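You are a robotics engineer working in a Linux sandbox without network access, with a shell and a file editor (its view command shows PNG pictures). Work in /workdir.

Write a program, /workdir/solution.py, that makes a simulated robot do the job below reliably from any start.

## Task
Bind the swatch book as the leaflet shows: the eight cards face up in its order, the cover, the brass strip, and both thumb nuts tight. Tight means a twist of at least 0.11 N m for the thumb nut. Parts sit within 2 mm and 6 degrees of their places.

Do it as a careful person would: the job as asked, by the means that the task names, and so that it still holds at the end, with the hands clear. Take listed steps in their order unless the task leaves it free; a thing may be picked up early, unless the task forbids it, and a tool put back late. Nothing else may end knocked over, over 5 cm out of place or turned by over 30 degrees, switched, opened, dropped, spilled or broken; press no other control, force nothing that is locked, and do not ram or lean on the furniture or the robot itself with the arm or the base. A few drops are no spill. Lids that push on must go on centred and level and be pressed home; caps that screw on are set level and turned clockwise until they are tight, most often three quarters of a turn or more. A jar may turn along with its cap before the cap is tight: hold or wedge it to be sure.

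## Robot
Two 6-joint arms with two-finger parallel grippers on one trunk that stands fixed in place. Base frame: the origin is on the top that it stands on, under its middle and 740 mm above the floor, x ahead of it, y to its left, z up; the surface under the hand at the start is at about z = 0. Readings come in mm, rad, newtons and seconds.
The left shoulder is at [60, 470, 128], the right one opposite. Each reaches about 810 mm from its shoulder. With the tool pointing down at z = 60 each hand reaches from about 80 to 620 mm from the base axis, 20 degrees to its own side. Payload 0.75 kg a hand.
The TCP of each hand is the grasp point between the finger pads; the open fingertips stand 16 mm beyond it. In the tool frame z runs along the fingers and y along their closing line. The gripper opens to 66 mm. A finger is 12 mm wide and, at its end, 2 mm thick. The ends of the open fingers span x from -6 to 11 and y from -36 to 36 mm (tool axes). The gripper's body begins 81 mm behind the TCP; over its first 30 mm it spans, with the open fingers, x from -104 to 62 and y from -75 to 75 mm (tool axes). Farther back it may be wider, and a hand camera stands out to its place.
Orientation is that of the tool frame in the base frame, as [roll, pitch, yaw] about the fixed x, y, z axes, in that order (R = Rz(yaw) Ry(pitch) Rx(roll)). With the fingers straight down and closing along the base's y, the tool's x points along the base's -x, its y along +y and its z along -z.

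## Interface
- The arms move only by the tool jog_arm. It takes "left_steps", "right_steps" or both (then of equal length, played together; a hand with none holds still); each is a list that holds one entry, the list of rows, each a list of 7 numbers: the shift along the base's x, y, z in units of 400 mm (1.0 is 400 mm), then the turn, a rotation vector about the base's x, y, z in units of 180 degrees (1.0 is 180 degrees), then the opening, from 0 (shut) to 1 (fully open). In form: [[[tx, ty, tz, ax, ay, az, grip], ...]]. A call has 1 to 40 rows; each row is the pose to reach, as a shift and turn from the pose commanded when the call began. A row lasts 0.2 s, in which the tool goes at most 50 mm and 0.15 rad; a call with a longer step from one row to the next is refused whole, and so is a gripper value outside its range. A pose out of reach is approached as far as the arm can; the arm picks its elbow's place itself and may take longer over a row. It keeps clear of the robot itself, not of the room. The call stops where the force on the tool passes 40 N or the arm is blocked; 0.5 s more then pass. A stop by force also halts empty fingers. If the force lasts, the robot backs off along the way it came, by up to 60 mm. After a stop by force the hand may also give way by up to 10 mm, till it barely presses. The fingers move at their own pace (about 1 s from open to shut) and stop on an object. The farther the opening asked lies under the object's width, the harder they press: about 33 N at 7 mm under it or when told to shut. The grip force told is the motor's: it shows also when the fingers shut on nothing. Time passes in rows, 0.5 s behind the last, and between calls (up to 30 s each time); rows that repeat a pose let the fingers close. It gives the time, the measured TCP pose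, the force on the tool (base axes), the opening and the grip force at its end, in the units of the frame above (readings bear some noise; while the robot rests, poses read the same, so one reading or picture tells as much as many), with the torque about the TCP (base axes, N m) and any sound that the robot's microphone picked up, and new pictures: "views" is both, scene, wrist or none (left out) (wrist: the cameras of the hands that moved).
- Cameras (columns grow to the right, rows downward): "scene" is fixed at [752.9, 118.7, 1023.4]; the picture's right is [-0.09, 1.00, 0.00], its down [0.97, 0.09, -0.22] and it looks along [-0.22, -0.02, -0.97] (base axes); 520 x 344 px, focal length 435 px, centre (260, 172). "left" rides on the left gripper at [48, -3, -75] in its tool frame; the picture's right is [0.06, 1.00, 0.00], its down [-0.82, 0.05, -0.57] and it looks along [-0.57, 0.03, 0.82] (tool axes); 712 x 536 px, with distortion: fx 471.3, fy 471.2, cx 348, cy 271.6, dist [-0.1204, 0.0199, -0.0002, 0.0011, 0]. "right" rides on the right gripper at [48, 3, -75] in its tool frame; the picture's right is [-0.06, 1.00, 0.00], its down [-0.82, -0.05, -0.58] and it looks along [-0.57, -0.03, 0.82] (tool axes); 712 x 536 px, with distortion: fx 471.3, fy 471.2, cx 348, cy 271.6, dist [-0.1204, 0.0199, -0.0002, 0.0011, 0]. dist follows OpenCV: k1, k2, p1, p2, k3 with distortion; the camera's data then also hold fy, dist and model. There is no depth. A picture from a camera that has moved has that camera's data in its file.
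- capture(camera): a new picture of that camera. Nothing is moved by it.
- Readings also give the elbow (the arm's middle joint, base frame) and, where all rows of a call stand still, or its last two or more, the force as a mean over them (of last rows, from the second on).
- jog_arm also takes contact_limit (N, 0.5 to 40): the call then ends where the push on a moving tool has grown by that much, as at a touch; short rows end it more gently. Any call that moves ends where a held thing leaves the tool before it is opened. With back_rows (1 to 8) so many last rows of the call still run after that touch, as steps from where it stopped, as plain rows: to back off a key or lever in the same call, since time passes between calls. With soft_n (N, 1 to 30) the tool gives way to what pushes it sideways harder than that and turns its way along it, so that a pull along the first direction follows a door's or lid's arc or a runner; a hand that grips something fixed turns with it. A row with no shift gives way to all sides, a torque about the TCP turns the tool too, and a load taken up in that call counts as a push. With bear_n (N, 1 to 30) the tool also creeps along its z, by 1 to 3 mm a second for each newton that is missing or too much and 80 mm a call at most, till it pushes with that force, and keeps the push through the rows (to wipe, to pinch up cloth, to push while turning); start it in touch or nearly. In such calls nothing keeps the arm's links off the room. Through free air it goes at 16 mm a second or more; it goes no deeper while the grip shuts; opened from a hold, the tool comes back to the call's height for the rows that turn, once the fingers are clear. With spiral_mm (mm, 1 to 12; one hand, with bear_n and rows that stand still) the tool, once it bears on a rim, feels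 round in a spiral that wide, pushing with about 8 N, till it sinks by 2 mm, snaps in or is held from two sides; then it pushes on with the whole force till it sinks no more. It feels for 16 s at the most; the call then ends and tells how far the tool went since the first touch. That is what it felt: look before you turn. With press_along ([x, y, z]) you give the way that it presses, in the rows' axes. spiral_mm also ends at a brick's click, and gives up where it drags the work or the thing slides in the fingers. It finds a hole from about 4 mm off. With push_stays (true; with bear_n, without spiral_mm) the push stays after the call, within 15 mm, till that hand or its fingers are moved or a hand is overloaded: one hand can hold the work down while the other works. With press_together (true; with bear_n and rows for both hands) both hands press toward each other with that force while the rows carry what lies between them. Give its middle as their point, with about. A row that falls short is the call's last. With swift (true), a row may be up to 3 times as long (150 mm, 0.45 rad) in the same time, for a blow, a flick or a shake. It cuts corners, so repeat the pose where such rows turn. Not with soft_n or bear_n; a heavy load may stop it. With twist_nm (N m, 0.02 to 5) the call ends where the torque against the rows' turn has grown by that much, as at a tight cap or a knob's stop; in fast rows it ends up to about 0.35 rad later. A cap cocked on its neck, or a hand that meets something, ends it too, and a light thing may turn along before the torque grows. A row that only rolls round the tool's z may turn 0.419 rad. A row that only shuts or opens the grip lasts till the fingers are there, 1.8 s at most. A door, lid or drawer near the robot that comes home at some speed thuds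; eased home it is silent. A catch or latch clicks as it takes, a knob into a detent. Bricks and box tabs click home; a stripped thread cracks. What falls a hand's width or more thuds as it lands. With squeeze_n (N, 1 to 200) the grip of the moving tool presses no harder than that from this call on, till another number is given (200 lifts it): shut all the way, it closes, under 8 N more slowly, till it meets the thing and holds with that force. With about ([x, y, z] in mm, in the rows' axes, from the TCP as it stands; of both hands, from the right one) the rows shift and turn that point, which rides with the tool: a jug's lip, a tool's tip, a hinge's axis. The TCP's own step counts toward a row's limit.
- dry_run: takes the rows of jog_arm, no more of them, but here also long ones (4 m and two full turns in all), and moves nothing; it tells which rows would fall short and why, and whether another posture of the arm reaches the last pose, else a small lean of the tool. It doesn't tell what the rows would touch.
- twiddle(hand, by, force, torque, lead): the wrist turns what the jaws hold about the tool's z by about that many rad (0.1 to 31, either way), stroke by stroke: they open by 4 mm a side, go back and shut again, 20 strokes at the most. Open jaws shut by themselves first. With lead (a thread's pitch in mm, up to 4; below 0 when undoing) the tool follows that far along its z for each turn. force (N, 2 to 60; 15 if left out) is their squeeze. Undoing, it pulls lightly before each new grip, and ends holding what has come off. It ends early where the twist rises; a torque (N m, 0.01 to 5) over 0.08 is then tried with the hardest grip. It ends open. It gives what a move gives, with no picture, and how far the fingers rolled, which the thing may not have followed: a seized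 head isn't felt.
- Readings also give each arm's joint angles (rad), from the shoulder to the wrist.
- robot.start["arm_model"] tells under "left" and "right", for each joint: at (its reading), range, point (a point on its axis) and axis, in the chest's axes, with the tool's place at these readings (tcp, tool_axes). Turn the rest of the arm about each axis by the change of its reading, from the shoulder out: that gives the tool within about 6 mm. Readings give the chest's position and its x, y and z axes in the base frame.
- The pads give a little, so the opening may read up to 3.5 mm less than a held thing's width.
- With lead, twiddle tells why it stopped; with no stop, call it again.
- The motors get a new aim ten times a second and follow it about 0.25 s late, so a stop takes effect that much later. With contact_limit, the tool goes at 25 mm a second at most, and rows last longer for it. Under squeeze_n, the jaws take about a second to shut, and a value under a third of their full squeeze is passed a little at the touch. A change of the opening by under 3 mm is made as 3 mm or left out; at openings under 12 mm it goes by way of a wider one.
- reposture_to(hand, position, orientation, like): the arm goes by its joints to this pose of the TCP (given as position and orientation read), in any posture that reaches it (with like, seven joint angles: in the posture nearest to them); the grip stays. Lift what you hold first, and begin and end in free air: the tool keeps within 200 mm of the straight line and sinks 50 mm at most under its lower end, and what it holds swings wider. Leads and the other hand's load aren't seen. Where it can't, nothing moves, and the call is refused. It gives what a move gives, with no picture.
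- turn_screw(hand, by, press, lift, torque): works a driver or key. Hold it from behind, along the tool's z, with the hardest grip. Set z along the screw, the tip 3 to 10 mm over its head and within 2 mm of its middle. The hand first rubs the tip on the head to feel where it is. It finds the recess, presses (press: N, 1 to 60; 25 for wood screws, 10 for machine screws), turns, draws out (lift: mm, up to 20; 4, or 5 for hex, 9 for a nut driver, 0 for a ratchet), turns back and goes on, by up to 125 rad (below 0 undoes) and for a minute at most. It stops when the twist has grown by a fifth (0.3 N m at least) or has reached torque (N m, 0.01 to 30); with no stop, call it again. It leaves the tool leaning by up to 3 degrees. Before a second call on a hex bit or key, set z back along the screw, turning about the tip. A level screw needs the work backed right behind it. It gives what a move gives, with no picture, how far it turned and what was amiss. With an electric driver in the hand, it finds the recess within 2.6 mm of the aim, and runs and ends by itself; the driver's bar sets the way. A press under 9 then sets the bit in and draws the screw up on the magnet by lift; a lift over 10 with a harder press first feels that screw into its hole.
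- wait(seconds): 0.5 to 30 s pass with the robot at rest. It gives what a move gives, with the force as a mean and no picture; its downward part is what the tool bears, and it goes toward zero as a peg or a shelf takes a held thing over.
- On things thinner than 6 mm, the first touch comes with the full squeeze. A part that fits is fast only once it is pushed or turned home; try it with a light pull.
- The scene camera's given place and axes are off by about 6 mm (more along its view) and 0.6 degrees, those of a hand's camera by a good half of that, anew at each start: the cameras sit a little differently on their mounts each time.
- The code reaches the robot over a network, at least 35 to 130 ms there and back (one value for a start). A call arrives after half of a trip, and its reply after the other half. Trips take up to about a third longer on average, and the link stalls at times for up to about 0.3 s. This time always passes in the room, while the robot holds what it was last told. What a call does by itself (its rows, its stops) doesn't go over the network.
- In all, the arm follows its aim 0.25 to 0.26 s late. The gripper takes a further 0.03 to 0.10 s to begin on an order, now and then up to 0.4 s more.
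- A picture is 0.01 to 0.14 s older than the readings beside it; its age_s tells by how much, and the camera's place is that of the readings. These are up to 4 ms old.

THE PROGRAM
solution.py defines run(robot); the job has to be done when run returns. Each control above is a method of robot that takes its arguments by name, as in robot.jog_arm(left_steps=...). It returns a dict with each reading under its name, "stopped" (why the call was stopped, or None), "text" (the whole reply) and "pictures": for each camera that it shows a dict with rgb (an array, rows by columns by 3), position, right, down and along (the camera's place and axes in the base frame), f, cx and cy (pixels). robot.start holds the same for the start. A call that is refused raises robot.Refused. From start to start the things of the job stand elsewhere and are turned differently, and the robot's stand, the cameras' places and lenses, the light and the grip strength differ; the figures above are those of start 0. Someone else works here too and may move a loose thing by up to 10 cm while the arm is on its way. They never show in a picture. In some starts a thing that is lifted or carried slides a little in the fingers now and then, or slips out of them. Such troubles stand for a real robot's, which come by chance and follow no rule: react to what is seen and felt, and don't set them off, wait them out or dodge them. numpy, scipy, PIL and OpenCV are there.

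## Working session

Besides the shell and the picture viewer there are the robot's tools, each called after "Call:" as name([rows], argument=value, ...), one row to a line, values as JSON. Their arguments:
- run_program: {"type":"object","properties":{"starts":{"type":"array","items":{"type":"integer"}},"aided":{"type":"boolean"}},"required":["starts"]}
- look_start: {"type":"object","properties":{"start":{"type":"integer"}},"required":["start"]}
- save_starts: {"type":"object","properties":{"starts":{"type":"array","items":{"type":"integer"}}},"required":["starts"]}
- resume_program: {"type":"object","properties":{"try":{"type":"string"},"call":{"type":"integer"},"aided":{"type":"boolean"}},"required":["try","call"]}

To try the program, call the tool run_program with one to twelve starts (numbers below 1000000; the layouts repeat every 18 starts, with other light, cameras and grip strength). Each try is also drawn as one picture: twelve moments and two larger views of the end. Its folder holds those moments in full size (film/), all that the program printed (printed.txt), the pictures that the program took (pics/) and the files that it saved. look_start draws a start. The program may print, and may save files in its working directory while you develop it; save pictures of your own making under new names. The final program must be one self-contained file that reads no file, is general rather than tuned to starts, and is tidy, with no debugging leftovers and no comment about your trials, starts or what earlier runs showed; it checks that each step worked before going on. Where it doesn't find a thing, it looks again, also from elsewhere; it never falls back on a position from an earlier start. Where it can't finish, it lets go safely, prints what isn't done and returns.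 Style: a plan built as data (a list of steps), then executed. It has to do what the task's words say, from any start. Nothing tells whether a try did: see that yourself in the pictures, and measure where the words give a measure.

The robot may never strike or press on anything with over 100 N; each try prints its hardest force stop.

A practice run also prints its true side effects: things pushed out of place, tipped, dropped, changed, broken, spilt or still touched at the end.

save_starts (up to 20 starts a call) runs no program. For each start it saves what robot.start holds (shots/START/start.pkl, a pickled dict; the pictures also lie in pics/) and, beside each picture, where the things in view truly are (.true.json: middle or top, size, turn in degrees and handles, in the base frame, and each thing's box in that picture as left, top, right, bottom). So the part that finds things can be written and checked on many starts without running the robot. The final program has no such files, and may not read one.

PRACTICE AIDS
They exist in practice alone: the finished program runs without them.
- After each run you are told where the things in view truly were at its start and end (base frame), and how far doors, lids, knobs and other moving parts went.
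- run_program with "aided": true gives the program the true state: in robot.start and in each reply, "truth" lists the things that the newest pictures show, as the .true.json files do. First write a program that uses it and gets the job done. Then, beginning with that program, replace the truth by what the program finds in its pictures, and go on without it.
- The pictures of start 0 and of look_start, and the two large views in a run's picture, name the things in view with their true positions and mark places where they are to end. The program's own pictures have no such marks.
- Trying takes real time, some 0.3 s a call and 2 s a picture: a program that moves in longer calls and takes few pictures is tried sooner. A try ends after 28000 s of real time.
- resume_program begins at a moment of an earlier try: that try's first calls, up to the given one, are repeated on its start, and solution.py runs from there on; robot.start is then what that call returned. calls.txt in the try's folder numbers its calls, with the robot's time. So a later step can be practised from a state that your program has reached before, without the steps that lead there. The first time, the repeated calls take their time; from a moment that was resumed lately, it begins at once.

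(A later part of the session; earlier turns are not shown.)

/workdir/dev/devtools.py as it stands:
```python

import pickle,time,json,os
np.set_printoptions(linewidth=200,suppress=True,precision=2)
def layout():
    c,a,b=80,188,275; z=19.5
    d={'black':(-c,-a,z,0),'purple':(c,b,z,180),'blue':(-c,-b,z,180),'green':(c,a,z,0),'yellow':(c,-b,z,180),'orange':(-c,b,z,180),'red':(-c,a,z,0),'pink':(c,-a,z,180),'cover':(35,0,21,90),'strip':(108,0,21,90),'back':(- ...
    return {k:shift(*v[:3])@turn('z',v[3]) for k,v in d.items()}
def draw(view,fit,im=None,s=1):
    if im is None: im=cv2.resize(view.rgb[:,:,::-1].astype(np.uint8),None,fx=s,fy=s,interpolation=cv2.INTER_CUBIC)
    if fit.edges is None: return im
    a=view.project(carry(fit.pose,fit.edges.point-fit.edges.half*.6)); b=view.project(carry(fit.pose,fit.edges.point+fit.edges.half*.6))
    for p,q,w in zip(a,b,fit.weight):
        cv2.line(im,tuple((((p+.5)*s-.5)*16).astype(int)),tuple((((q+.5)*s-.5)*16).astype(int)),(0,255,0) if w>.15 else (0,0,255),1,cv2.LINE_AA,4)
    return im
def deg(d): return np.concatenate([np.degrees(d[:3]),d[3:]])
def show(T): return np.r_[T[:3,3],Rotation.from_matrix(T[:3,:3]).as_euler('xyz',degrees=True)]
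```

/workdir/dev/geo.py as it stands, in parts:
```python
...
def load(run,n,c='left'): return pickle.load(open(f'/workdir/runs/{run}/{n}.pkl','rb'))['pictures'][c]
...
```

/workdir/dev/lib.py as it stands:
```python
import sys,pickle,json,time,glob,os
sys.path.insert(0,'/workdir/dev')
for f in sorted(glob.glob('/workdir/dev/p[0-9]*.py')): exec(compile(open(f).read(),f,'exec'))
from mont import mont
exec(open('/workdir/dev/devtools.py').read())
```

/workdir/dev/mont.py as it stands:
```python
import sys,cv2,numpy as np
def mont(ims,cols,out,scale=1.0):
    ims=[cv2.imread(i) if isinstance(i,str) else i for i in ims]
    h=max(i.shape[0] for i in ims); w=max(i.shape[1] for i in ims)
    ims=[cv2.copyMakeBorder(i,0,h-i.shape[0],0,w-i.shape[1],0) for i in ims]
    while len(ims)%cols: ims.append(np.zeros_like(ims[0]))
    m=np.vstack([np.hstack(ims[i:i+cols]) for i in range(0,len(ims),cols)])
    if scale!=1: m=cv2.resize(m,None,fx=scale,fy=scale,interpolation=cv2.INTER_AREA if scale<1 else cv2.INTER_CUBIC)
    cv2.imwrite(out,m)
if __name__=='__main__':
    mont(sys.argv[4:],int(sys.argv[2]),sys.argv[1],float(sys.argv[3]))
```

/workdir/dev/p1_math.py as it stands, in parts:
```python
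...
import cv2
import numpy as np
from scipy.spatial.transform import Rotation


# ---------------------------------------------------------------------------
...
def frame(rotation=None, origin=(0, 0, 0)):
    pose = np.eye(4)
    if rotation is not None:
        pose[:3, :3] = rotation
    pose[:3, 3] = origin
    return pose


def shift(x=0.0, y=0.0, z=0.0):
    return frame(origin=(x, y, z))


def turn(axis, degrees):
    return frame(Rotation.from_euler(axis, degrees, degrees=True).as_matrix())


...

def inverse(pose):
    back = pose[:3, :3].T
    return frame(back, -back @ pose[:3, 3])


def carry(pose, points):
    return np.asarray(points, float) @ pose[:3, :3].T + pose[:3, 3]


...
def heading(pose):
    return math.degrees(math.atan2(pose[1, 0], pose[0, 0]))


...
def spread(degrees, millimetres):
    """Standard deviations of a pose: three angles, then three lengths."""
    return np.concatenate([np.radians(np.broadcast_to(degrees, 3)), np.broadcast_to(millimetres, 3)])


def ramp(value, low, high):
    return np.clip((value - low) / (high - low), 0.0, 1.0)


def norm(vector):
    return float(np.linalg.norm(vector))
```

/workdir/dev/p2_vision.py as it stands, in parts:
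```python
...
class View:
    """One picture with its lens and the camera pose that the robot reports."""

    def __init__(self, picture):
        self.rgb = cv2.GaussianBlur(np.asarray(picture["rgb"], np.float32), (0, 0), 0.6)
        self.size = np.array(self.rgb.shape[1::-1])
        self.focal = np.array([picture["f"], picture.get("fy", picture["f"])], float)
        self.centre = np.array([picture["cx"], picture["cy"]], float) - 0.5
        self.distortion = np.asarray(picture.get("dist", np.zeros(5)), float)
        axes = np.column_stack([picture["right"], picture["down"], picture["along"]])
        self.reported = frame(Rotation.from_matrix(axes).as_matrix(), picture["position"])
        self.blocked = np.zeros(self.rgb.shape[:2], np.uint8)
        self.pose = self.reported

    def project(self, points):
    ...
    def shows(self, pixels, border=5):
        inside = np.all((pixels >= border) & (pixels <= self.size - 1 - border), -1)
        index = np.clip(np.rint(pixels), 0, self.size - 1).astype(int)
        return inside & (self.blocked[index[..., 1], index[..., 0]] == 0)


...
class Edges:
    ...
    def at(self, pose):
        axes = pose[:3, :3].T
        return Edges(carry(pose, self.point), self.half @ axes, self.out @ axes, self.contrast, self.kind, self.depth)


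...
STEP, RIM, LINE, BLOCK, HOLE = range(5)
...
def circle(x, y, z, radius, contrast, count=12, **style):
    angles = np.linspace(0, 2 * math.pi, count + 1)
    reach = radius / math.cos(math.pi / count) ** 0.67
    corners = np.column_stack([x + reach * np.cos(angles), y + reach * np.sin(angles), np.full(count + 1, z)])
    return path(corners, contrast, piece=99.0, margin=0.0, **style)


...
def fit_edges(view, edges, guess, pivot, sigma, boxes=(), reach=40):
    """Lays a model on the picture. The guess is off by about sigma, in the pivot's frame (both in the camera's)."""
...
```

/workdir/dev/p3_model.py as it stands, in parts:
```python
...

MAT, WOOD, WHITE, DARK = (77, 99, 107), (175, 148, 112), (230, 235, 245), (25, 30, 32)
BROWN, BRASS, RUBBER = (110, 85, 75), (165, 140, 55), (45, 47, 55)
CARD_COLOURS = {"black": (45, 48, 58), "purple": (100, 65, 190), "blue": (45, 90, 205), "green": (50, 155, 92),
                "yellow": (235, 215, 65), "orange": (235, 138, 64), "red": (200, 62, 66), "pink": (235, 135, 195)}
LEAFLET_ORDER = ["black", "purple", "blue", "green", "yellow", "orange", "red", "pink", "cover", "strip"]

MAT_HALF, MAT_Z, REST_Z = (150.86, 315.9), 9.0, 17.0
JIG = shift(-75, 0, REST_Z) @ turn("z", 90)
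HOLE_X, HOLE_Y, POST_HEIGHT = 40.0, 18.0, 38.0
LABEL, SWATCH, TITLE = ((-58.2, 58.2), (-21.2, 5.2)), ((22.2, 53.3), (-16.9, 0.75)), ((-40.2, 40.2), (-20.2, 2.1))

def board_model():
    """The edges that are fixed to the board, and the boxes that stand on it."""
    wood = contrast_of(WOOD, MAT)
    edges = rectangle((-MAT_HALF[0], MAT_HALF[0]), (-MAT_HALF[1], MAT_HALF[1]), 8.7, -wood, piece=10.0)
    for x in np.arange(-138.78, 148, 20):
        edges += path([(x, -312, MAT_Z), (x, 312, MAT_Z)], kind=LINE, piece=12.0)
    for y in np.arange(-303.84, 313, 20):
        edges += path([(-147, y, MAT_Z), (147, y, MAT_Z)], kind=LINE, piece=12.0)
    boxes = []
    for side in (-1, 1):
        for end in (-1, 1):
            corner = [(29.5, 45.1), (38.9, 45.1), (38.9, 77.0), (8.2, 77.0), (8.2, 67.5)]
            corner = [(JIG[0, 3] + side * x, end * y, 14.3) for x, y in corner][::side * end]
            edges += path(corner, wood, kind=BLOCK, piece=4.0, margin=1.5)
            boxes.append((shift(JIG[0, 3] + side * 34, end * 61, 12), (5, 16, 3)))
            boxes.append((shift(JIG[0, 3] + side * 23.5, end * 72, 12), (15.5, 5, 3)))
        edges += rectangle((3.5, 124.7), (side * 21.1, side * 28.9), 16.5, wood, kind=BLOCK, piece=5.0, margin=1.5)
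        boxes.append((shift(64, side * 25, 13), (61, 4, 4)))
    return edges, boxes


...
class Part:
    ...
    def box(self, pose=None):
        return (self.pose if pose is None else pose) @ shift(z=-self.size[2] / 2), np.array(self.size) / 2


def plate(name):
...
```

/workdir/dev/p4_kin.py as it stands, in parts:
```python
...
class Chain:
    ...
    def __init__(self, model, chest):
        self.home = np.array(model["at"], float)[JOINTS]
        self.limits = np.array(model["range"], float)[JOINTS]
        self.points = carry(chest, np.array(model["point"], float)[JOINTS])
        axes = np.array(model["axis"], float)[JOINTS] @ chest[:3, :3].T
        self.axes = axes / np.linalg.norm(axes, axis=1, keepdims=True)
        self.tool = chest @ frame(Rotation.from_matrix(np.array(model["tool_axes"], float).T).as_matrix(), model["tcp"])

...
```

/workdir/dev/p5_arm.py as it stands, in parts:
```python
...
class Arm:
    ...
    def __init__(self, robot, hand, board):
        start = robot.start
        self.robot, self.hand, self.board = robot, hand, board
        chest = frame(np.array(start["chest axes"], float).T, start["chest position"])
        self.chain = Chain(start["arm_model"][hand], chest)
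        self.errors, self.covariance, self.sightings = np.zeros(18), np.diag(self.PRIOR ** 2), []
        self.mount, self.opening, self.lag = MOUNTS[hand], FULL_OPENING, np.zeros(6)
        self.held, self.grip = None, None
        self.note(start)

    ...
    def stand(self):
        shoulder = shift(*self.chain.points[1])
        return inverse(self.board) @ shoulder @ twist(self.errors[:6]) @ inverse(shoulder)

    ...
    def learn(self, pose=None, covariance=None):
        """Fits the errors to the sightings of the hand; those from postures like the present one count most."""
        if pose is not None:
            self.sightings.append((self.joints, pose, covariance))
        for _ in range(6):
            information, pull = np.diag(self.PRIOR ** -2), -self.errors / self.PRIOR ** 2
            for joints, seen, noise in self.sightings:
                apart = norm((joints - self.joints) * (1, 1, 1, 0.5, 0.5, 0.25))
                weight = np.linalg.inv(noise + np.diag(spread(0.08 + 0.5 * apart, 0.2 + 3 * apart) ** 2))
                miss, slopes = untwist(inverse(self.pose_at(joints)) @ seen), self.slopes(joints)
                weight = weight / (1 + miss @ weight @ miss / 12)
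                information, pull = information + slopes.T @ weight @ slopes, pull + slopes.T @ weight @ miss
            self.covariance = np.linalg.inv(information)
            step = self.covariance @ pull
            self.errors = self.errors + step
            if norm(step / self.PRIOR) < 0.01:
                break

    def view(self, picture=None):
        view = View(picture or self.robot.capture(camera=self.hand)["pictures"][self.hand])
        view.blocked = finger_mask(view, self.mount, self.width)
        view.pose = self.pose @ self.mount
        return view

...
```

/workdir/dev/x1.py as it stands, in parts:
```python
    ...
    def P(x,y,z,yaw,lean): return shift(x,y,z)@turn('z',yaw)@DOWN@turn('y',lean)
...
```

View /tmp/m.png

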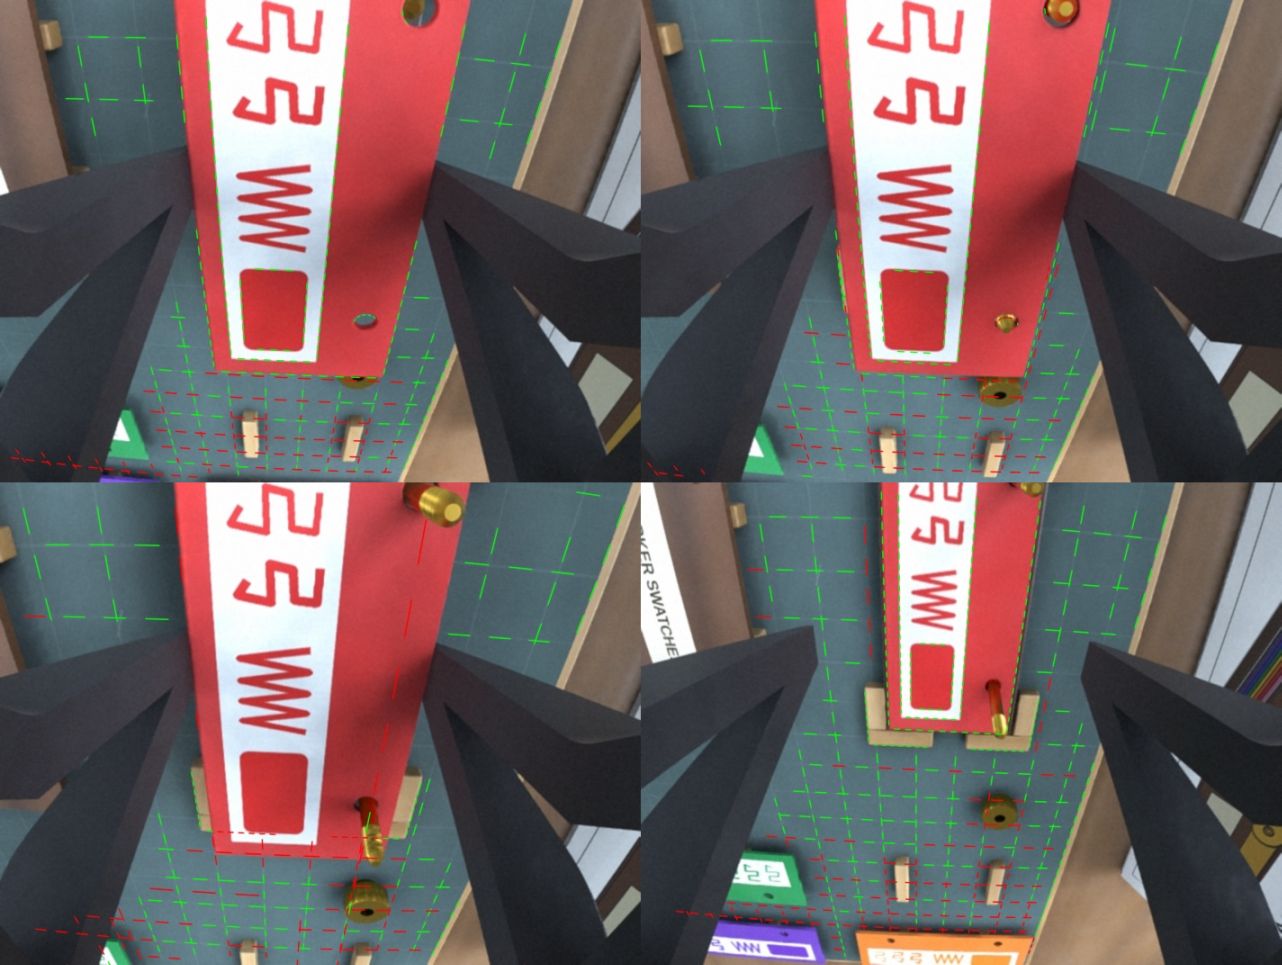

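```bash
cd /workdir/dev && python3 - <<'EOF'
s=open('p1_math.py').read()
s=s.replace('''def shift(x=0.0''','''def framed(axes, origin):
    """The pose with these three axes, squared up."""
    return frame(Rotation.from_matrix(np.array(axes, float).T).as_matrix(), origin)


def shift(x=0.0''')
s=s.replace('''    back = pose[:3, :3].T
    return frame(back, -back @ pose[:3, 3])
''','''    return np.linalg.inv(pose)
''')
s=s.replace('''def inverse(pose):
    return np.linalg.inv(pose)


''','')
s=s.replace("import numpy as np\n","import numpy as np\nfrom numpy.linalg import inv as inverse\nfrom scipy.optimize import linear_sum_assignment\n")
open('p1_math.py','w').write(s)
s=open('p2_vision.py').read()
s=s.replace('''        axes = np.column_stack([picture["right"], picture["down"], picture["along"]])
        self.reported = frame(Rotation.from_matrix(axes).as_matrix(), picture["position"])
        self.blocked = np.zeros(self.rgb.shape[:2], np.uint8)
        self.pose = self.reported
''','''        self.pose = framed([picture["right"], picture["down"], picture["along"]], picture["position"])
        self.blocked = np.zeros(self.rgb.shape[:2], np.uint8)
''').replace("One picture with its lens and the camera pose that the robot reports.","One picture with its lens and its camera's pose.")
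s=s.replace("np.linalg.inv(","inverse(")
open('p2_vision.py','w').write(s)
s=open('p4_kin.py').read()
s=s.replace('''chest @ frame(Rotation.from_matrix(np.array(model["tool_axes"], float).T).as_matrix(), model["tcp"])''','''chest @ framed(model["tool_axes"], model["tcp"])''')
open('p4_kin.py','w').write(s)
s=open('p5_arm.py').read()
s=s.replace('''frame(np.array(start["chest axes"], float).T, start["chest position"])''','''framed(start["chest axes"], start["chest position"])''').replace("np.linalg.inv(","inverse(")
open('p5_arm.py','w').write(s)
s=open('p3_model.py').read()
s=s.replace("(150.86, 315.9), 9.0, 17.0","(150.86, 315.9), 9.45, 17.0").replace("8.7, -wood","MAT_Z - 0.3, -wood").replace("end * y, 14.3)","end * y, 14.8)").replace("16.5, wood","REST_Z, wood")
open('p3_model.py','w').write(s)
EOF
cat > p6_survey.py <<'EOF'


# ---------------------------------------------------------------------------
# Finding things in the scene camera's picture
# ---------------------------------------------------------------------------

def grid(half_x, half_y, step):
    """Points of a plane, rows along x and columns along y, symmetric about the origin."""
    x, y = np.meshgrid(*(step * np.arange(-(half // step), half // step + 1) for half in (half_x, half_y)), indexing="ij")
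    return np.stack([x, y, np.zeros_like(x)], -1).astype(float)


def inside(points, xs, ys):
    return (points[..., 0] > xs[0]) & (points[..., 0] < xs[1]) & (points[..., 1] > ys[0]) & (points[..., 1] < ys[1])


def log_colours(view, points):
    return np.log(view.colours(view.pixels(points)) + 10).astype(np.float32)


def best_places(image_of, templates, middle, radius, step, angles, count=1):
    """Slides and turns the templates over a level plane. Gives for each its best places, as (score, pose)."""
    plane, found = grid(radius, radius, step), [[] for _ in templates]
    for angle in angles:
        pose = middle @ turn("z", angle)
        image = image_of(carry(pose, plane))
        for places, template in zip(found, templates):
            scores = np.nan_to_num(cv2.matchTemplate(image, template, cv2.TM_CCOEFF_NORMED))
            for _ in range(count):
                row, column = np.unravel_index(np.argmax(scores), scores.shape)
                point = plane[row + template.shape[0] // 2, column + template.shape[1] // 2]
                places.append((float(scores[row, column]), pose @ shift(*point)))
                cv2.circle(scores, (int(column), int(row)), round(40 / step), -1, -1)
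    return [sorted(places, key=lambda place: -place[0]) for places in found]


def find_board(view):
    """The board's pose in the base frame, or None. Leaves the camera's pose in the board's frame."""
    def tealness(points):
        colours = log_colours(view, points)
        return ramp(colours[..., 1] - colours[..., 0], -0.05, 0.2).astype(np.float32)

    mat = inside(grid(MAT_HALF[0] + 30, MAT_HALF[1] + 60, 6), *((-half, half) for half in MAT_HALF)).astype(np.float32)
    places, = best_places(tealness, [mat], shift(450, 0, MAT_Z), 660, 6, range(-45, 46, 3))
    edges, boxes = board_model()
    edges = edges[edges.kind != LINE] + plate("back").edges.at(JIG)
    guesses = [inverse(view.pose) @ places[0][1] @ shift(z=-MAT_Z) @ turn("z", flip) for flip in (0, 180)]
    fit = max((fit_edges(view, edges, guess, guess, spread((0.5, 0.5, 2), (8, 8, 10)), boxes, 16) for guess in guesses),
              key=lambda fit: fit.found)
    if fit.share < 0.4:
        return None
    board, view.pose = view.pose @ fit.pose, inverse(fit.pose)
    return shift(*board[:2, 3]) @ turn("z", heading(board))


def likeness_of(part, step):
    """How a plate looks from above, with some mat around it."""
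    points = grid(part.size[0] / 2 + 6, part.size[1] / 2 + 8, step / 3)
    image = np.where(inside(points, *((-size / 2, size / 2) for size in part.size[:2]))[..., None], part.colour, MAT)
    paper = 0.8 * np.array(WHITE) + 0.2 * np.array(part.colour)
    if part.name in CARD_COLOURS:
        image[inside(points, *LABEL) & ~inside(points, *SWATCH)] = paper
    if part.name == "cover":
        image[inside(points, *TITLE)] = paper
    image = np.log(cv2.GaussianBlur(image.astype(np.float32), (0, 0), 2.0) + 10)
    return np.ascontiguousarray(image[len(image) // 2 % 3::3, image.shape[1] // 2 % 3::3])


def find_plates(view, parts, taken):
    """Gives each of the plates its likeliest place, away from the places already taken, or None."""
    step = 3.0
    found = best_places(lambda points: log_colours(view, points), [likeness_of(part, step) for part in parts],
                        shift(z=REST_Z + 2.5), 480, step, range(0, 360, 6), 2)
    spots, table = [], np.zeros((len(parts), 60))
    poses = {}
    for row, places in enumerate(found):
        for score, pose in places:
            if score < 0.45 or any(norm((pose - other)[:2, 3]) < 25 for other in taken):
                continue
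            column = next((i for i, spot in enumerate(spots) if norm((pose - spot)[:2, 3]) < 25), len(spots))
            if column == len(spots) < table.shape[1]:
                spots.append(pose)
            if column < table.shape[1] and score > table[row, column]:
                table[row, column], poses[row, column] = score, pose
    rows, columns = linear_sum_assignment(table, maximize=True)
    return [poses.get((row, column)) for row, column in zip(rows, columns)], table


def find_nuts(view, boxes):
    """Places of small brass things that lie clear of the boxes, the likeliest first."""
    step = 1.5
    points = grid(260, 440, step) + (0, 0, MAT_Z + 9)
    colours = log_colours(view, points)
    yellow = (colours[..., 0] + colours[..., 1]) / 2 - colours[..., 2]
    yellow[~view.shows(view.pixels(points), 0)] = 0
    core = cv2.GaussianBlur(yellow, (0, 0), 4 / step)
    ring = [np.roll(core, np.rint(19 / step * np.array([math.cos(a), math.sin(a)])).astype(int), (0, 1))
            for a in np.arange(12) * math.pi / 6]
    score = core - np.percentile(ring, 70, axis=0)
    for pose, half in boxes:
        score[inside(carry(inverse(pose), points), *((-size - 4, size + 4) for size in half[:2]))] = 0
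    places = []
    while score.max() > 0.15 and len(places) < 6:
        row, column = np.unravel_index(np.argmax(score), score.shape)
        places.append((score.max(),shift(*points[row, column, :2], MAT_Z + 13)))
        score[np.linalg.norm(points - points[row, column], axis=-1) < 18] = 0
    return places


def find_leaflet(view):
    """The pose of the middle of the leaflet's lower edge: y runs along that edge, -x up the sheet."""
    across, up = np.arange(-200, 201, 20.0), np.arange(-120, -10, 10.0)
    paper = [(-8, y, 0) for y in across] + [(x, side * 205, 0) for x in up for side in (-1, 1)]
    beside = [(8, y, 0) for y in across] + [(x, side * 218, 0) for x in up for side in (-1, 1)]
    colours = np.log(view.rgb + 10)
    cool = colours[..., 2] - colours[..., 0]
    low, high = np.percentile(cool, (15, 85))
    cool = ramp(cool, low, high).astype(np.float32)
    offsets, best = grid(90, 300, 4).reshape(-1, 1, 3) + (-220, 0, 0), (-1.0, None)
    for yaw in range(-15, 16, 3):
        slope = turn("z", yaw) @ turn("y", LEAFLET_SLOPE)
        pixels = view.pixels(carry(slope, paper + beside) + offsets).astype(np.float32)
        seen = cv2.remap(cool, pixels[..., 0], pixels[..., 1], cv2.INTER_LINEAR, borderMode=cv2.BORDER_REPLICATE)
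        scores = np.mean(seen[:, :len(paper)] - seen[:, len(paper):], 1)
        best = max(best, (scores.max(), shift(*offsets[np.argmax(scores), 0]) @ slope), key=lambda pair: pair[0])
    return best
LEAFLET_SLOPE=63.2
EOF
cat > t_survey.py <<'EOF'
exec(open('/workdir/dev/lib.py').read())
def tname(n):
    for k in LEAFLET_ORDER+['back','leaflet','board','nut']:
        if k in n.split(): return k
def test(pic,truth,tag):
    t0=time.time(); v=View(pic); B=find_board(v)
    if B is None: print(tag,'NO BOARD'); return
    T={}; nuts=[]
    for t in truth:
        k=tname(t['name'])
        if k=='nut': nuts.append(t['centre'])
        else: T[k]=t
    Bt=shift(*T['board']['centre'][:2],0)
    parts=[plate(k) for k in LEAFLET_ORDER]
    poses,table=find_plates(v,parts,[JIG]); out=[]; lay=layout(); worst=0; wa=0
    for p,pose,row in zip(parts,poses,table):
        p.pose=pose
        if pose is None: out.append(p.name+' NONE'); continue
        d=norm((pose-lay[p.name])[:2,3]); a=abs((heading(pose)-heading(lay[p.name])+180)%360-180)
        if p.name=='strip': a=min(a,180-a)
        if d>6 or a>6: out.append(f'{p.name} {d:.0f} {a:.0f} {row.max():.2f}')
        else: worst=max(worst,d); wa=max(wa,a)
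    ns=find_nuts(v,[p.box() for p in parts if p.pose is not None]+[(JIG,(67,29,0))])
    nn=[(round(float(s),2),round(min([norm(carry(Bt,P[:3,3])[:2]-c[:2]) for c in nuts] or [99]))) for s,P in ns[:4]]
    s,Lf=find_leaflet(v); lt=T.get('leaflet')
    le=''
    if lt: Lt=inverse(Bt)@shift(*lt['centre'][:2])@turn('z',lt['yaw']-90)@shift(96.5); le=np.r_[(Lf-Lt)[:2,3],heading(Lf)-heading(Lt)].round()
    print(tag,show(inverse(Bt)@B)[[0,1,5]].round(1),f'worst {worst:.1f} {wa:.0f} min {table.max(1).min():.2f}',out,nn,f'leaf {s:.2f}',le,f'{time.time()-t0:.1f}s')
if __name__=='__main__':
  for i in sys.argv[1:]:
    st=pickle.load(open(f'../shots/{i}/start.pkl','rb'))
    test(st['pictures']['scene'],json.load(open(f'../shots/{i}/pics/000_scene.true.json'))['things'],i)
EOF
python3 t_survey.py $(seq 0 17)
```

```text
0 [-9.  -2.5 -0.2] worst 2.2 0 min 0.69 [] [(0.79, 1), (0.38, 140), (0.38, 150), (0.34, 143)] leaf 0.62 [-2.  1.  0.] 12.0s
1 [ 9.9  2.  -0.3] worst 2.2 0 min 0.67 [] [(0.79, 1), (0.52, 3), (0.41, 403), (0.39, 372)] leaf 0.40 [1. 0. 0.] 11.6s
2 [-11.3   0.9   0.1] worst 2.2 0 min 0.52 ['yellow 574 0 0.92', 'orange 678 90 0.90', 'strip 296 90 0.52'] [(0.92, 266), (0.91, 210), (0.8, 0), (0.66, 374)] leaf 0.65 [1. 0. 2.] 11.5s
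3 [6.3 8.4 0.2] worst 2.2 0 min 0.66 [] [(0.82, 0), (0.81, 0), (0.41, 256), (0.39, 244)] leaf 0.57 [-0.  2.  0.] 11.1s
4 [ 2.8  7.3 -0.1] worst 1.4 0 min 0.54 ['yellow 574 0 0.92', 'orange 86 180 0.89', 'red 208 90 0.89', 'strip 296 90 0.54'] [(0.82, 107), (0.8, 243), (0.78, 35), (0.6, 2)] leaf 0.69 [ 1.  0. -1.] 10.8s
5 [4.8 6.7 0. ] worst 1.4 0 min 0.54 ['yellow 574 0 0.92', 'orange 285 90 0.87', 'cover 3 6 0.85', 'strip 296 90 0.54'] [(0.87, 93), (0.87, 188), (0.78, 0), (0.6, 1)] leaf 0.53 [-2. -1. -1.] 11.2s
6 [-5.5 -3.8 -0.3] worst 2.2 0 min 0.64 [] [(0.44, 201), (0.4, 2), (0.38, 123), (0.35, 137)] leaf 0.39 [-4.  4.  1.] 11.4s
7 [13.2 -9.5 -0.4] worst 2.0 0 min 0.73 [] [(0.72, 1), (0.38, 99), (0.37, 123), (0.36, 4)] leaf 0.45 [-1.  1.  1.] 11.0s
8 [0.1 7.7 0.3] worst 2.0 0 min 0.54 ['yellow 224 30 0.92', 'strip 296 90 0.54'] [(0.84, 89), (0.83, 178), (0.82, 2), (0.76, 0)] leaf 0.74 [ 1. -2. -1.] 10.7s
9 [ 1.3 -2.  -0.8] worst 2.2 0 min 0.55 ['black 215 90 0.89', 'blue 86 180 0.83', 'yellow 574 0 0.91', 'orange 233 90 0.92', 'strip 296 90 0.55'] [(0.85, 134), (0.84, 49), (0.82, 1), (0.53, 358)] leaf 0.47 [-1.  2.  0.] 10.7s
10 [  2.7 -11.9  -0.1] worst 2.2 0 min 0.52 ['orange 282 90 0.89', 'strip 317 90 0.52'] [(0.9, 139), (0.89, 48), (0.79, 1), (0.75, 0)] leaf 0.72 [-2. -2.  0.] 10.6s
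11 [12.6 -1.  -0.4] worst 2.0 0 min 0.55 ['yellow 268 150 0.93', 'strip 296 90 0.55'] [(0.88, 244), (0.87, 258), (0.69, 1), (0.69, 254)] leaf 0.75 [0. 0. 0.] 11.2s
12 [  7.6 -12.6   0.5] worst 2.2 0 min 0.68 [] [(0.79, 1), (0.43, 5), (0.39, 148), (0.38, 126)] leaf 0.70 [-1. -1.  0.] 11.1s
13 [-2.9  4.3 -0.5] worst 1.4 0 min 0.50 ['yellow 574 0 0.92', 'orange 86 180 0.89', 'red 206 90 0.88', 'strip 296 90 0.50'] [(0.85, 261), (0.82, 413), (0.81, 203), (0.78, 2)] leaf 0.65 [-3. -3. -1.] 11.2s
14 [-3.3 -6.8 -0. ] worst 1.4 0 min 0.51 ['black 238 90 0.73', 'yellow 573 0 0.90', 'orange 285 90 0.90', 'strip 296 90 0.51'] [(0.86, 163), (0.86, 56), (0.71, 1), (0.56, 132)] leaf 0.51 [-0.  1.  1.] 10.9s
15 [ 4.1 -2.7 -0.5] worst 2.0 0 min 0.00 ['yellow 130 90 0.75', 'orange 86 180 0.81', 'red 206 90 0.82', 'strip NONE'] [(0.86, 50), (0.84, 0), (0.8, 135), (0.7, 363)] leaf 0.51 [-4. -2. -2.] 10.7s
16 [-0.1  9.6 -0.2] worst 2.2 0 min 0.00 ['yellow 506 120 0.74', 'orange 530 12 0.81', 'strip NONE'] [(0.76, 141), (0.75, 1), (0.73, 213), (0.72, 2)] leaf 0.39 [-10.   4.   0.] 11.0s
17 [ 10.2 -22.2   0.5] worst 2.0 0 min 0.66 [] [(0.78, 1), (0.45, 1), (0.44, 328), (0.39, 186)] leaf 0.47 [-1.  1.  1.] 11.1s
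```

```bash
cd /workdir/dev && cat > /tmp/a.py <<'EOF'
exec(open('/workdir/dev/lib.py').read())
ims=[]; lay=layout()
for i in range(18):
    st=pickle.load(open(f'../shots/{i}/start.pkl','rb')); v=View(st['pictures']['scene']); find_board(v)
    ims.append(v.colours(v.pixels(grid(180,345,2)+(0,0,19))).astype(np.uint8)[:,:,::-1])
    mat=np.median(v.colours(v.pixels(grid(140,300,10)+(0,0,9))).reshape(-1,3),0)
    print(i,mat.astype(int),*[k[:3]+str(np.median(v.colours(v.pixels(carry(lay[k],grid(30,4,3)+(0,16 if k!='strip' else 0,0)))).reshape(-1,3),0).astype(int)).replace('  ',' ') for k in ('purple','blue','yellow','orange','red','pink','strip')])
mont(ims,4,'/tmp/m.png')
EOF
python3 /tmp/a.py
```

```text
0 [ 76  95 102] pur[106 72 202] blu[ 68 105 247] yel[228 218 63] ora[236 143 68] red[204 68 74] pin[224 140 205] str[140 121 48]
1 [ 95 119 122] pur[127 88 228] blu[ 83 122 243] yel[244 238 89] ora[254 176 97] red[239 85 90] pin[244 163 224] str[157 138 55]
2 [ 81  99 106] pur[119 80 220] blu[ 65 102 248] yel[241 227 66] ora[250 150 71] red[213 69 74] pin[238 147 215] str[131 110 43]
3 [ 90 116 118] pur[125 88 228] blu[ 76 120 254] yel[250 249 85] ora[252 173 94] red[237 86 88] pin[246 166 231] str[155 139 53]
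4 [71 86 90] pur[103 70 190] blu[ 54 90 227] yel[220 209 58] ora[225 134 61] red[191 61 64] pin[217 135 193] str[119 103 40]
5 [ 98 117 118] pur[128 84 220] blu[ 71 108 248] yel[253 236 73] ora[254 173 95] red[246 84 86] pin[253 158 220] str[156 130 50]
6 [64 83 85] pur[ 87 59 159] blu[ 56 86 187] yel[184 176 49] ora[187 113 50] red[164 53 55] pin[185 117 165] str[122 107 40]
7 [ 89 112 115] pur[145 100 253] blu[ 82 124 253] yel[253 252 97] ora[254 182 100] red[242 86 88] pin[250 169 233] str[143 127 50]
8 [74 91 97] pur[102 70 199] blu[ 47 80 215] yel[210 201 56] ora[235 139 66] red[206 69 74] pin[211 130 194] str[123 109 44]
9 [ 93 118 123] pur[115 80 216] blu[ 85 127 253] yel[251 244 74] ora[246 150 69] red[216 73 77] pin[253 166 235] str[167 149 61]
10 [61 81 85] pur[ 82 59 166] blu[ 50 87 221] yel[197 194 54] ora[187 113 52] red[154 49 53] pin[197 126 185] str[93 82 31]
11 [74 94 98] pur[106 74 203] blu[ 58 99 248] yel[219 213 59] ora[218 129 57] red[173 56 59] pin[221 141 203] str[120 105 41]
12 [ 78 100 106] pur[111 79 218] blu[ 64 105 252] yel[231 229 68] ora[231 142 66] red[189 63 68] pin[233 154 224] str[117 104 41]
13 [70 87 87] pur[ 92 63 169] blu[ 58 95 237] yel[225 212 54] ora[202 117 53] red[167 53 54] pin[223 136 191] str[85 73 25]
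14 [ 90 109 110] pur[119 82 223] blu[ 87 131 254] yel[254 254 92] ora[218 128 56] red[177 57 59] pin[254 180 249] str[131 115 45]
15 [71 88 88] pur[104 76 192] blu[ 60 100 242] yel[226 218 59] ora[225 137 68] red[173 63 64] pin[223 140 196] str[73 62 22]
16 [ 69  91 100] pur[ 91 67 186] blu[ 64 102 249] yel[212 209 68] ora[218 138 75] red[176 65 73] pin[209 135 203] str[112 102 49]
17 [ 81 106 110] pur[112 79 213] blu[ 67 107 238] yel[230 226 66] ora[231 147 71] red[208 72 78] pin[231 151 216] str[162 147 59]
```

View /tmp/m.png

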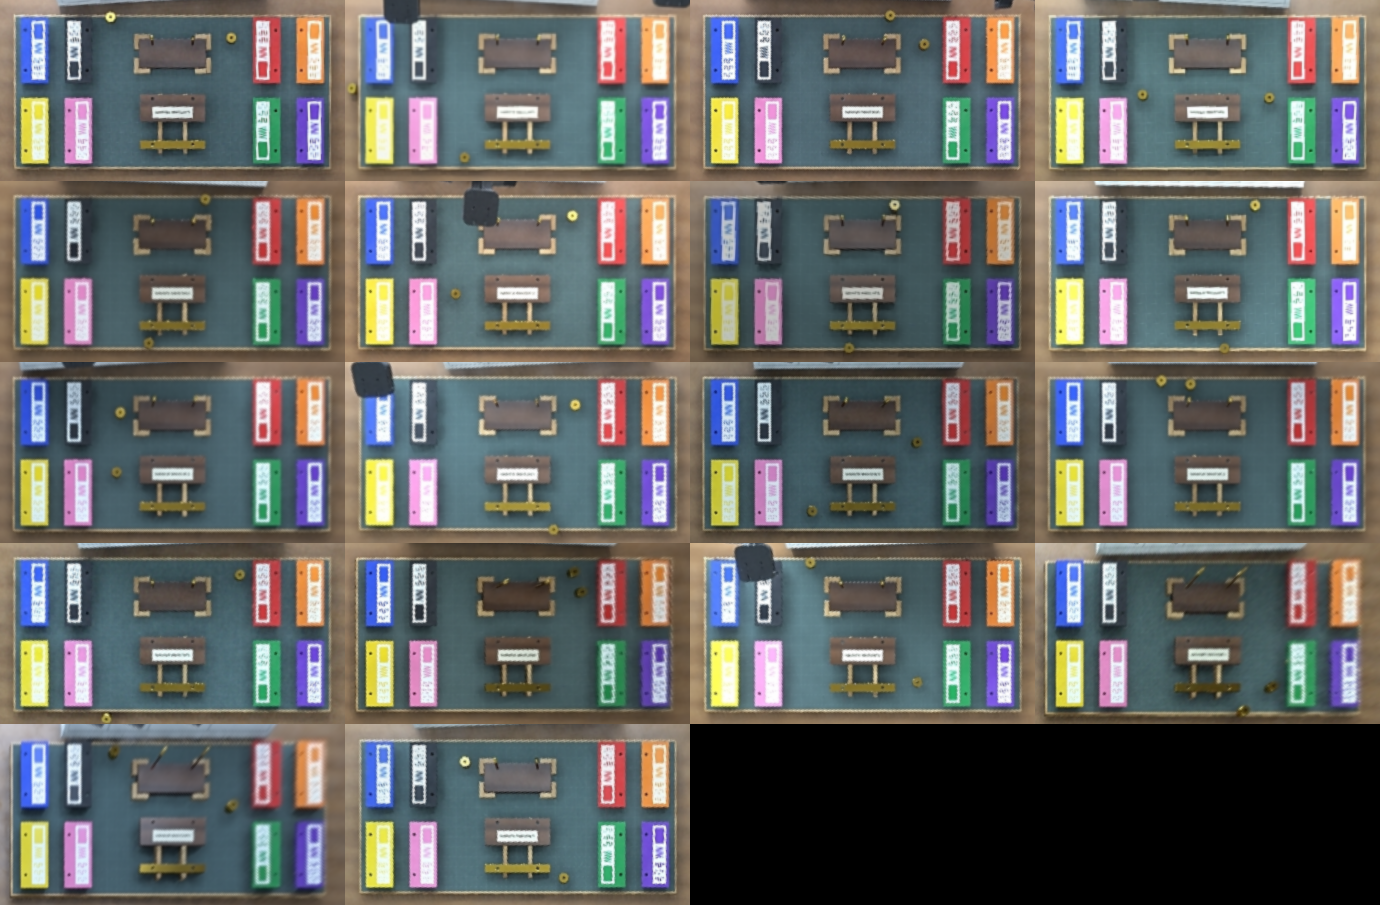

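```bash
cd /workdir/dev && python3 - <<'EOF'
s=open('p3_model.py').read()
i=s.index('MAT, WOOD'); j=s.index('LEAFLET_ORDER')
s=s[:i]+'''MAT, WOOD, TABLE, WHITE, DARK = (79, 99, 104), (175, 148, 112), (150, 120, 92), (225, 230, 238), (25, 30, 32)
BROWN, BRASS, RUBBER = (110, 85, 75), (140, 120, 48), (45, 47, 55)
CARD_COLOURS = {"black": (45, 48, 58), "purple": (108, 74, 205), "blue": (62, 100, 235), "green": (55, 158, 95),
                "yellow": (232, 223, 66), "orange": (232, 141, 67), "red": (203, 66, 71), "pink": (231, 144, 208)}
'''+s[j:]
s=s.replace("LABEL, SWATCH, TITLE =","LEAFLET_SIZE, LEAFLET_SLOPE = (297.0, 420.0), 63.2\nLABEL, SWATCH, TITLE =")
open('p3_model.py','w').write(s)
EOF
cat > p6_survey.py <<'EOF'


# ---------------------------------------------------------------------------
# Finding things in the scene camera's picture
# ---------------------------------------------------------------------------

PALETTE = [MAT, WOOD, TABLE, WHITE, BROWN, BRASS, (140, 145, 148), *CARD_COLOURS.values()]
SURROUNDINGS = (260, 440)


def grid(half_x, half_y, step, z=0.0):
    """Points of a level plane, rows along x and columns along y, symmetric about the origin."""
    x, y = np.meshgrid(*(step * np.arange(-(half // step), half // step + 1) for half in (half_x, half_y)), indexing="ij")
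    return np.stack([x, y, np.full(x.shape, z)], -1).astype(float)


def inside(points, xs, ys):
    return (points[..., 0] > xs[0]) & (points[..., 0] < xs[1]) & (points[..., 1] > ys[0]) & (points[..., 1] < ys[1])


def within(points, half, margin=0.0):
    return np.all(np.abs(points[..., :2]) < np.add(half[:2], margin), -1)


def covered(points, boxes, margin):
    return np.any([within(carry(inverse(pose), points), half, margin) for pose, half in boxes], 0)


def log_colours(view, points):
    return np.log(view.colours(view.pixels(points)) + 10)


def best_place(points, maps, masks_of, angles):
    """Slides and turns masks over maps of these points. Gives the best sum of the masks' means, and its pose."""
    step, best = points[1, 0, 0] - points[0, 0, 0], (-np.inf, None)
    for angle in angles:
        scores = 0
        for image, masks in zip(maps, masks_of(turn("z", -angle), step)):
            kernel = sum(weight * mask / mask.sum() for weight, mask in masks)
            scores = scores + cv2.filter2D(image.astype(np.float32), -1, kernel, borderType=cv2.BORDER_CONSTANT)
        top = np.unravel_index(np.argmax(scores), scores.shape)
        if scores[top] > best[0]:
            best = float(scores[top]), shift(*points[top]) @ turn("z", angle)
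    return best


def find_board(view):
    """The board's pose in the base frame, or None. Leaves the camera's pose in the board's frame."""
    def masks_of(back, step):
        local = carry(back, grid(400, 400, step))
        return [[(1.0, within(local, MAT_HALF)), (-1.0, within(local, MAT_HALF, 30) & ~within(local, MAT_HALF))]]

    points = grid(450, 750, 6, MAT_Z) + (450, 0, 0)
    colours = log_colours(view, points)
    _, place = best_place(points, [ramp(colours[..., 1] - colours[..., 0], -0.05, 0.2)], masks_of, range(-45, 46, 3))
    edges, boxes = board_model()
    edges = edges[edges.kind != LINE] + plate("back").edges.at(JIG)
    guesses = [inverse(view.pose) @ place @ shift(z=-MAT_Z) @ turn("z", flip) for flip in (0, 180)]
    fit = max((fit_edges(view, edges, guess, guess, spread((0.5, 0.5, 2), (8, 8, 10)), boxes, 16) for guess in guesses),
              key=lambda fit: fit.found)
    if fit.share < 0.4:
        return None
    board, view.pose = view.pose @ fit.pose, inverse(fit.pose)
    return shift(*board[:2, 3]) @ turn("z", heading(board))


def light_on_mat(view):
    """How much brighter than usual the picture shows the mat, colour by colour."""
    pixels = view.pixels(grid(*MAT_HALF, 8, MAT_Z))
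    colours = view.colours(pixels)[view.shows(pixels)]
    logs = np.log(colours + 10) - np.log(np.add(MAT, 10))
    like = (np.ptp(logs, axis=1) < 0.2) & (np.abs(logs.mean(1)) < 0.55)
    return np.median(colours[like], 0) / MAT if like.sum() > 8 else np.ones(3)


def likeness(colours, light):
    """For each colour of the palette, how much these colours look like it rather than like the others."""
    off = np.log(colours[..., None, :] + 10) - np.log(np.minimum(np.array(PALETTE) * light, 255) + 10)
    lighter = off.mean(-1)
    odds = np.exp(-np.sum((off - lighter[..., None]) ** 2, -1) / 0.02 - lighter ** 2 / 0.12)
    return dict(zip(PALETTE, np.moveaxis(odds / (odds.sum(-1, keepdims=True) + 1e-5), -1, 0)))


def find_plate(view, part, boxes):
    """The pose of a plate that lies face up and clear of the boxes, or None."""
    half = np.array(part.size) / 2

    def masks_of(back, step):
        local = carry(back, grid(84, 84, step))
        face, ring = within(local, half), within(local, half, 9) & ~within(local, half)
        if part.name == "strip":
            return [[(1.0, face), (-0.5, ring)]]
        label = inside(local, *TITLE) if part.name == "cover" else inside(local, *LABEL) & ~inside(local, *SWATCH)
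        return [[(0.7, face & ~label), (-0.4, ring)], [(0.4, label), (-0.3, face & ~label)]]

    def maps(points):
        shades = likeness(view.colours(view.pixels(points)), light)
        return [shades[part.colour] * ~covered(points, boxes, 2), shades[WHITE]]

    light, z = light_on_mat(view), REST_Z + part.size[2]
    points = grid(*SURROUNDINGS, 5, z)
    _, place = best_place(points, maps(points), masks_of, range(0, 360, 10))
    points = grid(90, 90, 2) + place[:3, 3]
    score, place = best_place(points, maps(points), masks_of, heading(place) + np.arange(-8, 9, 2))
    return score,(place if score > 0.3 else None)


def find_nuts(view, boxes):
    """Poses of small brass things that lie clear of the boxes, the likeliest first."""
    step = 1.5
    points = grid(*SURROUNDINGS, step, MAT_Z + 9)
    colours = log_colours(view, points)
    yellow = cv2.GaussianBlur((colours[..., 0] + colours[..., 1]) / 2 - colours[..., 2], (0, 0), 4 / step)
    around = [np.roll(yellow, np.rint(19 / step * np.array([math.cos(angle), math.sin(angle)])).astype(int), (0, 1))
              for angle in np.arange(12) * math.pi / 6]
    scores = (yellow - np.percentile(around, 80, axis=0)) * view.shows(view.pixels(points), 10) * ~covered(points, boxes, 4)
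    scores[~within(points, SURROUNDINGS, -20)] = 0
    places = []
    while scores.max() > 0.15 and len(places) < 6:
        top = points[np.unravel_index(np.argmax(scores), scores.shape)]
        places.append((scores.max(),shift(*top[:2], MAT_Z + 13)))
        scores[np.linalg.norm(points - top, axis=-1) < 18] = 0
    return places


def find_leaflet(view):
    """The pose of the middle of the leaflet's lower edge, with y along that edge and x down the sheet, or None."""
    across, up, side = np.arange(-200, 201, 20.0), np.arange(-120, -10, 10.0), LEAFLET_SIZE[1] / 2
    paper = [(-8, y, 0) for y in across] + [(x, way * (side - 5), 0) for x in up for way in (-1, 1)]
    beside = [(8, y, 0) for y in across] + [(x, way * (side + 8), 0) for x in up for way in (-1, 1)]
    colours = np.log(view.rgb + 10)
    cool = colours[..., 2] - colours[..., 0]
    cool = ramp(cool, *np.percentile(cool, (15, 85))).astype(np.float32)
    offsets, best = grid(90, 300, 4).reshape(-1, 1, 3) + (-220, 0, 0), (0.2, None)
    for yaw in range(-15, 16, 3):
        slope = turn("z", yaw) @ turn("y", LEAFLET_SLOPE)
        pixels = view.pixels(carry(slope, paper + beside) + offsets).astype(np.float32)
        seen = cv2.remap(cool, pixels[..., 0], pixels[..., 1], cv2.INTER_LINEAR, borderMode=cv2.BORDER_REPLICATE)
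        scores = np.mean(seen[:, :len(paper)] - seen[:, len(paper):], 1)
        if scores.max() > best[0]:
            best = scores.max(), shift(*offsets[np.argmax(scores), 0]) @ slope
    return best
EOF
python3 - <<'EOF'
s=open('/workdir/dev/t_survey.py').read()
s=s.replace("poses,table=find_plates(v,parts,[JIG]); out=[]","out=[]; bx=[(JIG,(67,29,0))]; sc=[]")
s=s.replace("""for p,pose,row in zip(parts,poses,table):
        p.pose=pose
""","""for p in parts:
        q,pose=find_plate(v,p,bx); p.pose=pose; sc.append(q)
        if pose is not None: bx.append(p.box()); sc.append(0); sc[-1]=find_plate(v,p,bx)[0]
""").replace("{row.max():.2f}","{q:.2f}").replace("{table.max(1).min():.2f}","{min(sc[::2]):.2f} {LEAFLET_ORDER[np.argmin(sc[::2])]} false {max(sc[1::2]):.2f} {LEAFLET_ORDER[np.argmax(sc[1::2])]}")
open('/workdir/dev/t_survey.py','w').write(s)
EOF
python3 t_survey.py $(seq 0 17)
```

```text
0 [ -9.3 -68.4  -0.3] worst 0.0 0 min 0.53 black false 0.38 black ['black 65 0 0.53', 'purple 67 0 0.88', 'blue 65 0 0.83', 'green 67 0 0.84', 'yellow 65 0 0.58', 'orange 67 0 0.68', 'red 67 0 0.79', 'pink 66 0 0.91', 'cover 67 0 0.67', 'strip 69 0 0.68'] [(0.79, 66), (0.31, 65), (0.3, 136), (0.29, 138)] leaf 0.62 [-2. 65.  0.] 3.5s
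1 [ 9.9  2.  -0.3] worst 3.6 0 min 0.39 yellow false 0.41 black ['black 154 178 0.39'] [(0.67, 2), (0.51, 3), (0.38, 402), (0.35, 433)] leaf 0.40 [1. 0. 0.] 3.6s
2 [-11.2   0.9   0.1] worst 2.0 0 min 0.55 black false 0.46 cover [] [(0.79, 0), (0.45, 4), (0.35, 139), (0.32, 93)] leaf 0.65 [1. 0. 2.] 3.8s
3 NO BOARD
4 [ 2.8  7.3 -0.1] worst 2.0 0 min 0.55 black false 0.45 cover [] [(0.46, 3), (0.44, 1), (0.36, 88), (0.35, 127)] leaf 0.69 [ 1.  0. -1.] 3.7s
5 [4.8 6.7 0. ] worst 2.0 0 min 0.48 orange false 0.43 black [] [(0.78, 0), (0.6, 1), (0.37, 130), (0.36, 126)] leaf 0.53 [-2. -1. -1.] 3.7s
6 [ -3.  -51.9  -0.4] worst 0.0 0 min 0.46 black false 0.44 black ['black 48 0 0.46', 'purple 45 0 0.87', 'blue 48 0 0.79', 'green 47 0 0.79', 'yellow 50 0 0.47', 'orange 47 0 0.57', 'red 47 0 0.69', 'pink 50 0 0.87', 'cover 48 0 0.61', 'strip 46 2 0.69'] [(0.4, 50), (0.16, 188), (0.16, 47)] leaf 0.39 [-4. 48.  1.] 3.5s
7 [13.2 -9.5 -0.4] worst 2.0 0 min 0.40 yellow false 0.51 cover [] [(0.54, 1), (0.36, 4), (0.35, 102), (0.33, 122)] leaf 0.45 [-1.  1.  1.] 3.3s
8 [0.1 7.7 0.3] worst 2.8 2 min 0.49 black false 0.43 cover [] [(0.82, 2), (0.76, 0), (0.27, 174), (0.19, 91)] leaf 0.74 [ 1. -2. -1.] 3.5s
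9 [ 1.5 -2.  -0.8] worst 3.0 0 min 0.45 black false 0.46 black ['black 255 90 0.45'] [(0.82, 1), (0.44, 2), (0.34, 148), (0.34, 192)] leaf 0.47 [-1.  2.  0.] 3.4s
10 [  2.9 -11.9   0. ] worst 1.0 2 min 0.60 black false 0.42 cover [] [(0.79, 1), (0.75, 0), (0.37, 221), (0.36, 207)] leaf 0.72 [-2. -2.  0.] 3.4s
11 [12.6 -1.  -0.4] worst 2.0 0 min 0.50 black false 0.48 cover [] [(0.55, 2), (0.53, 4), (0.37, 258), (0.37, 187)] leaf 0.75 [0. 0. 0.] 3.5s
12 [  8.2 -12.4   0.4] worst 2.0 0 min 0.53 black false 0.43 cover [] [(0.78, 1), (0.41, 5), (0.35, 123), (0.33, 135)] leaf 0.69 [-1. -1.  0.] 3.6s
13 [-2.9  4.3 -0.5] worst 2.0 2 min 0.56 black false 0.44 cover [] [(0.77, 2), (0.73, 1), (0.39, 141), (0.3, 119)] leaf 0.65 [-3. -3. -1.] 3.7s
14 [-3.4 -6.8 -0. ] worst 2.0 0 min 0.41 black false 0.50 cover ['black 224 86 0.41'] [(0.71, 1), (0.4, 3), (0.33, 355), (0.32, 280)] leaf 0.51 [-0.  1.  1.] 3.7s
15 [ 4.1 -2.7 -0.5] worst 4.5 2 min 0.46 black false 0.44 cover [] [(0.83, 0), (0.58, 7), (0.22, 270), (0.19, 131)] leaf 0.51 [-4. -2. -2.] 3.6s
16 [-0.1  9.6 -0.2] worst 4.1 2 min 0.39 cover false 0.54 strip ['black 16 2 0.40', 'cover 284 178 0.39'] [(0.7, 1), (0.64, 1), (0.21, 170), (0.17, 53)] leaf 0.39 [-10.   4.   0.] 3.6s
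17 [ 10.2 -22.2   0.5] worst 2.8 2 min 0.45 black false 0.49 black ['black 375 88 0.45'] [(0.78, 1), (0.44, 1), (0.19, 210), (0.17, 58)] leaf 0.47 [-1.  1.  1.] 3.6s
```

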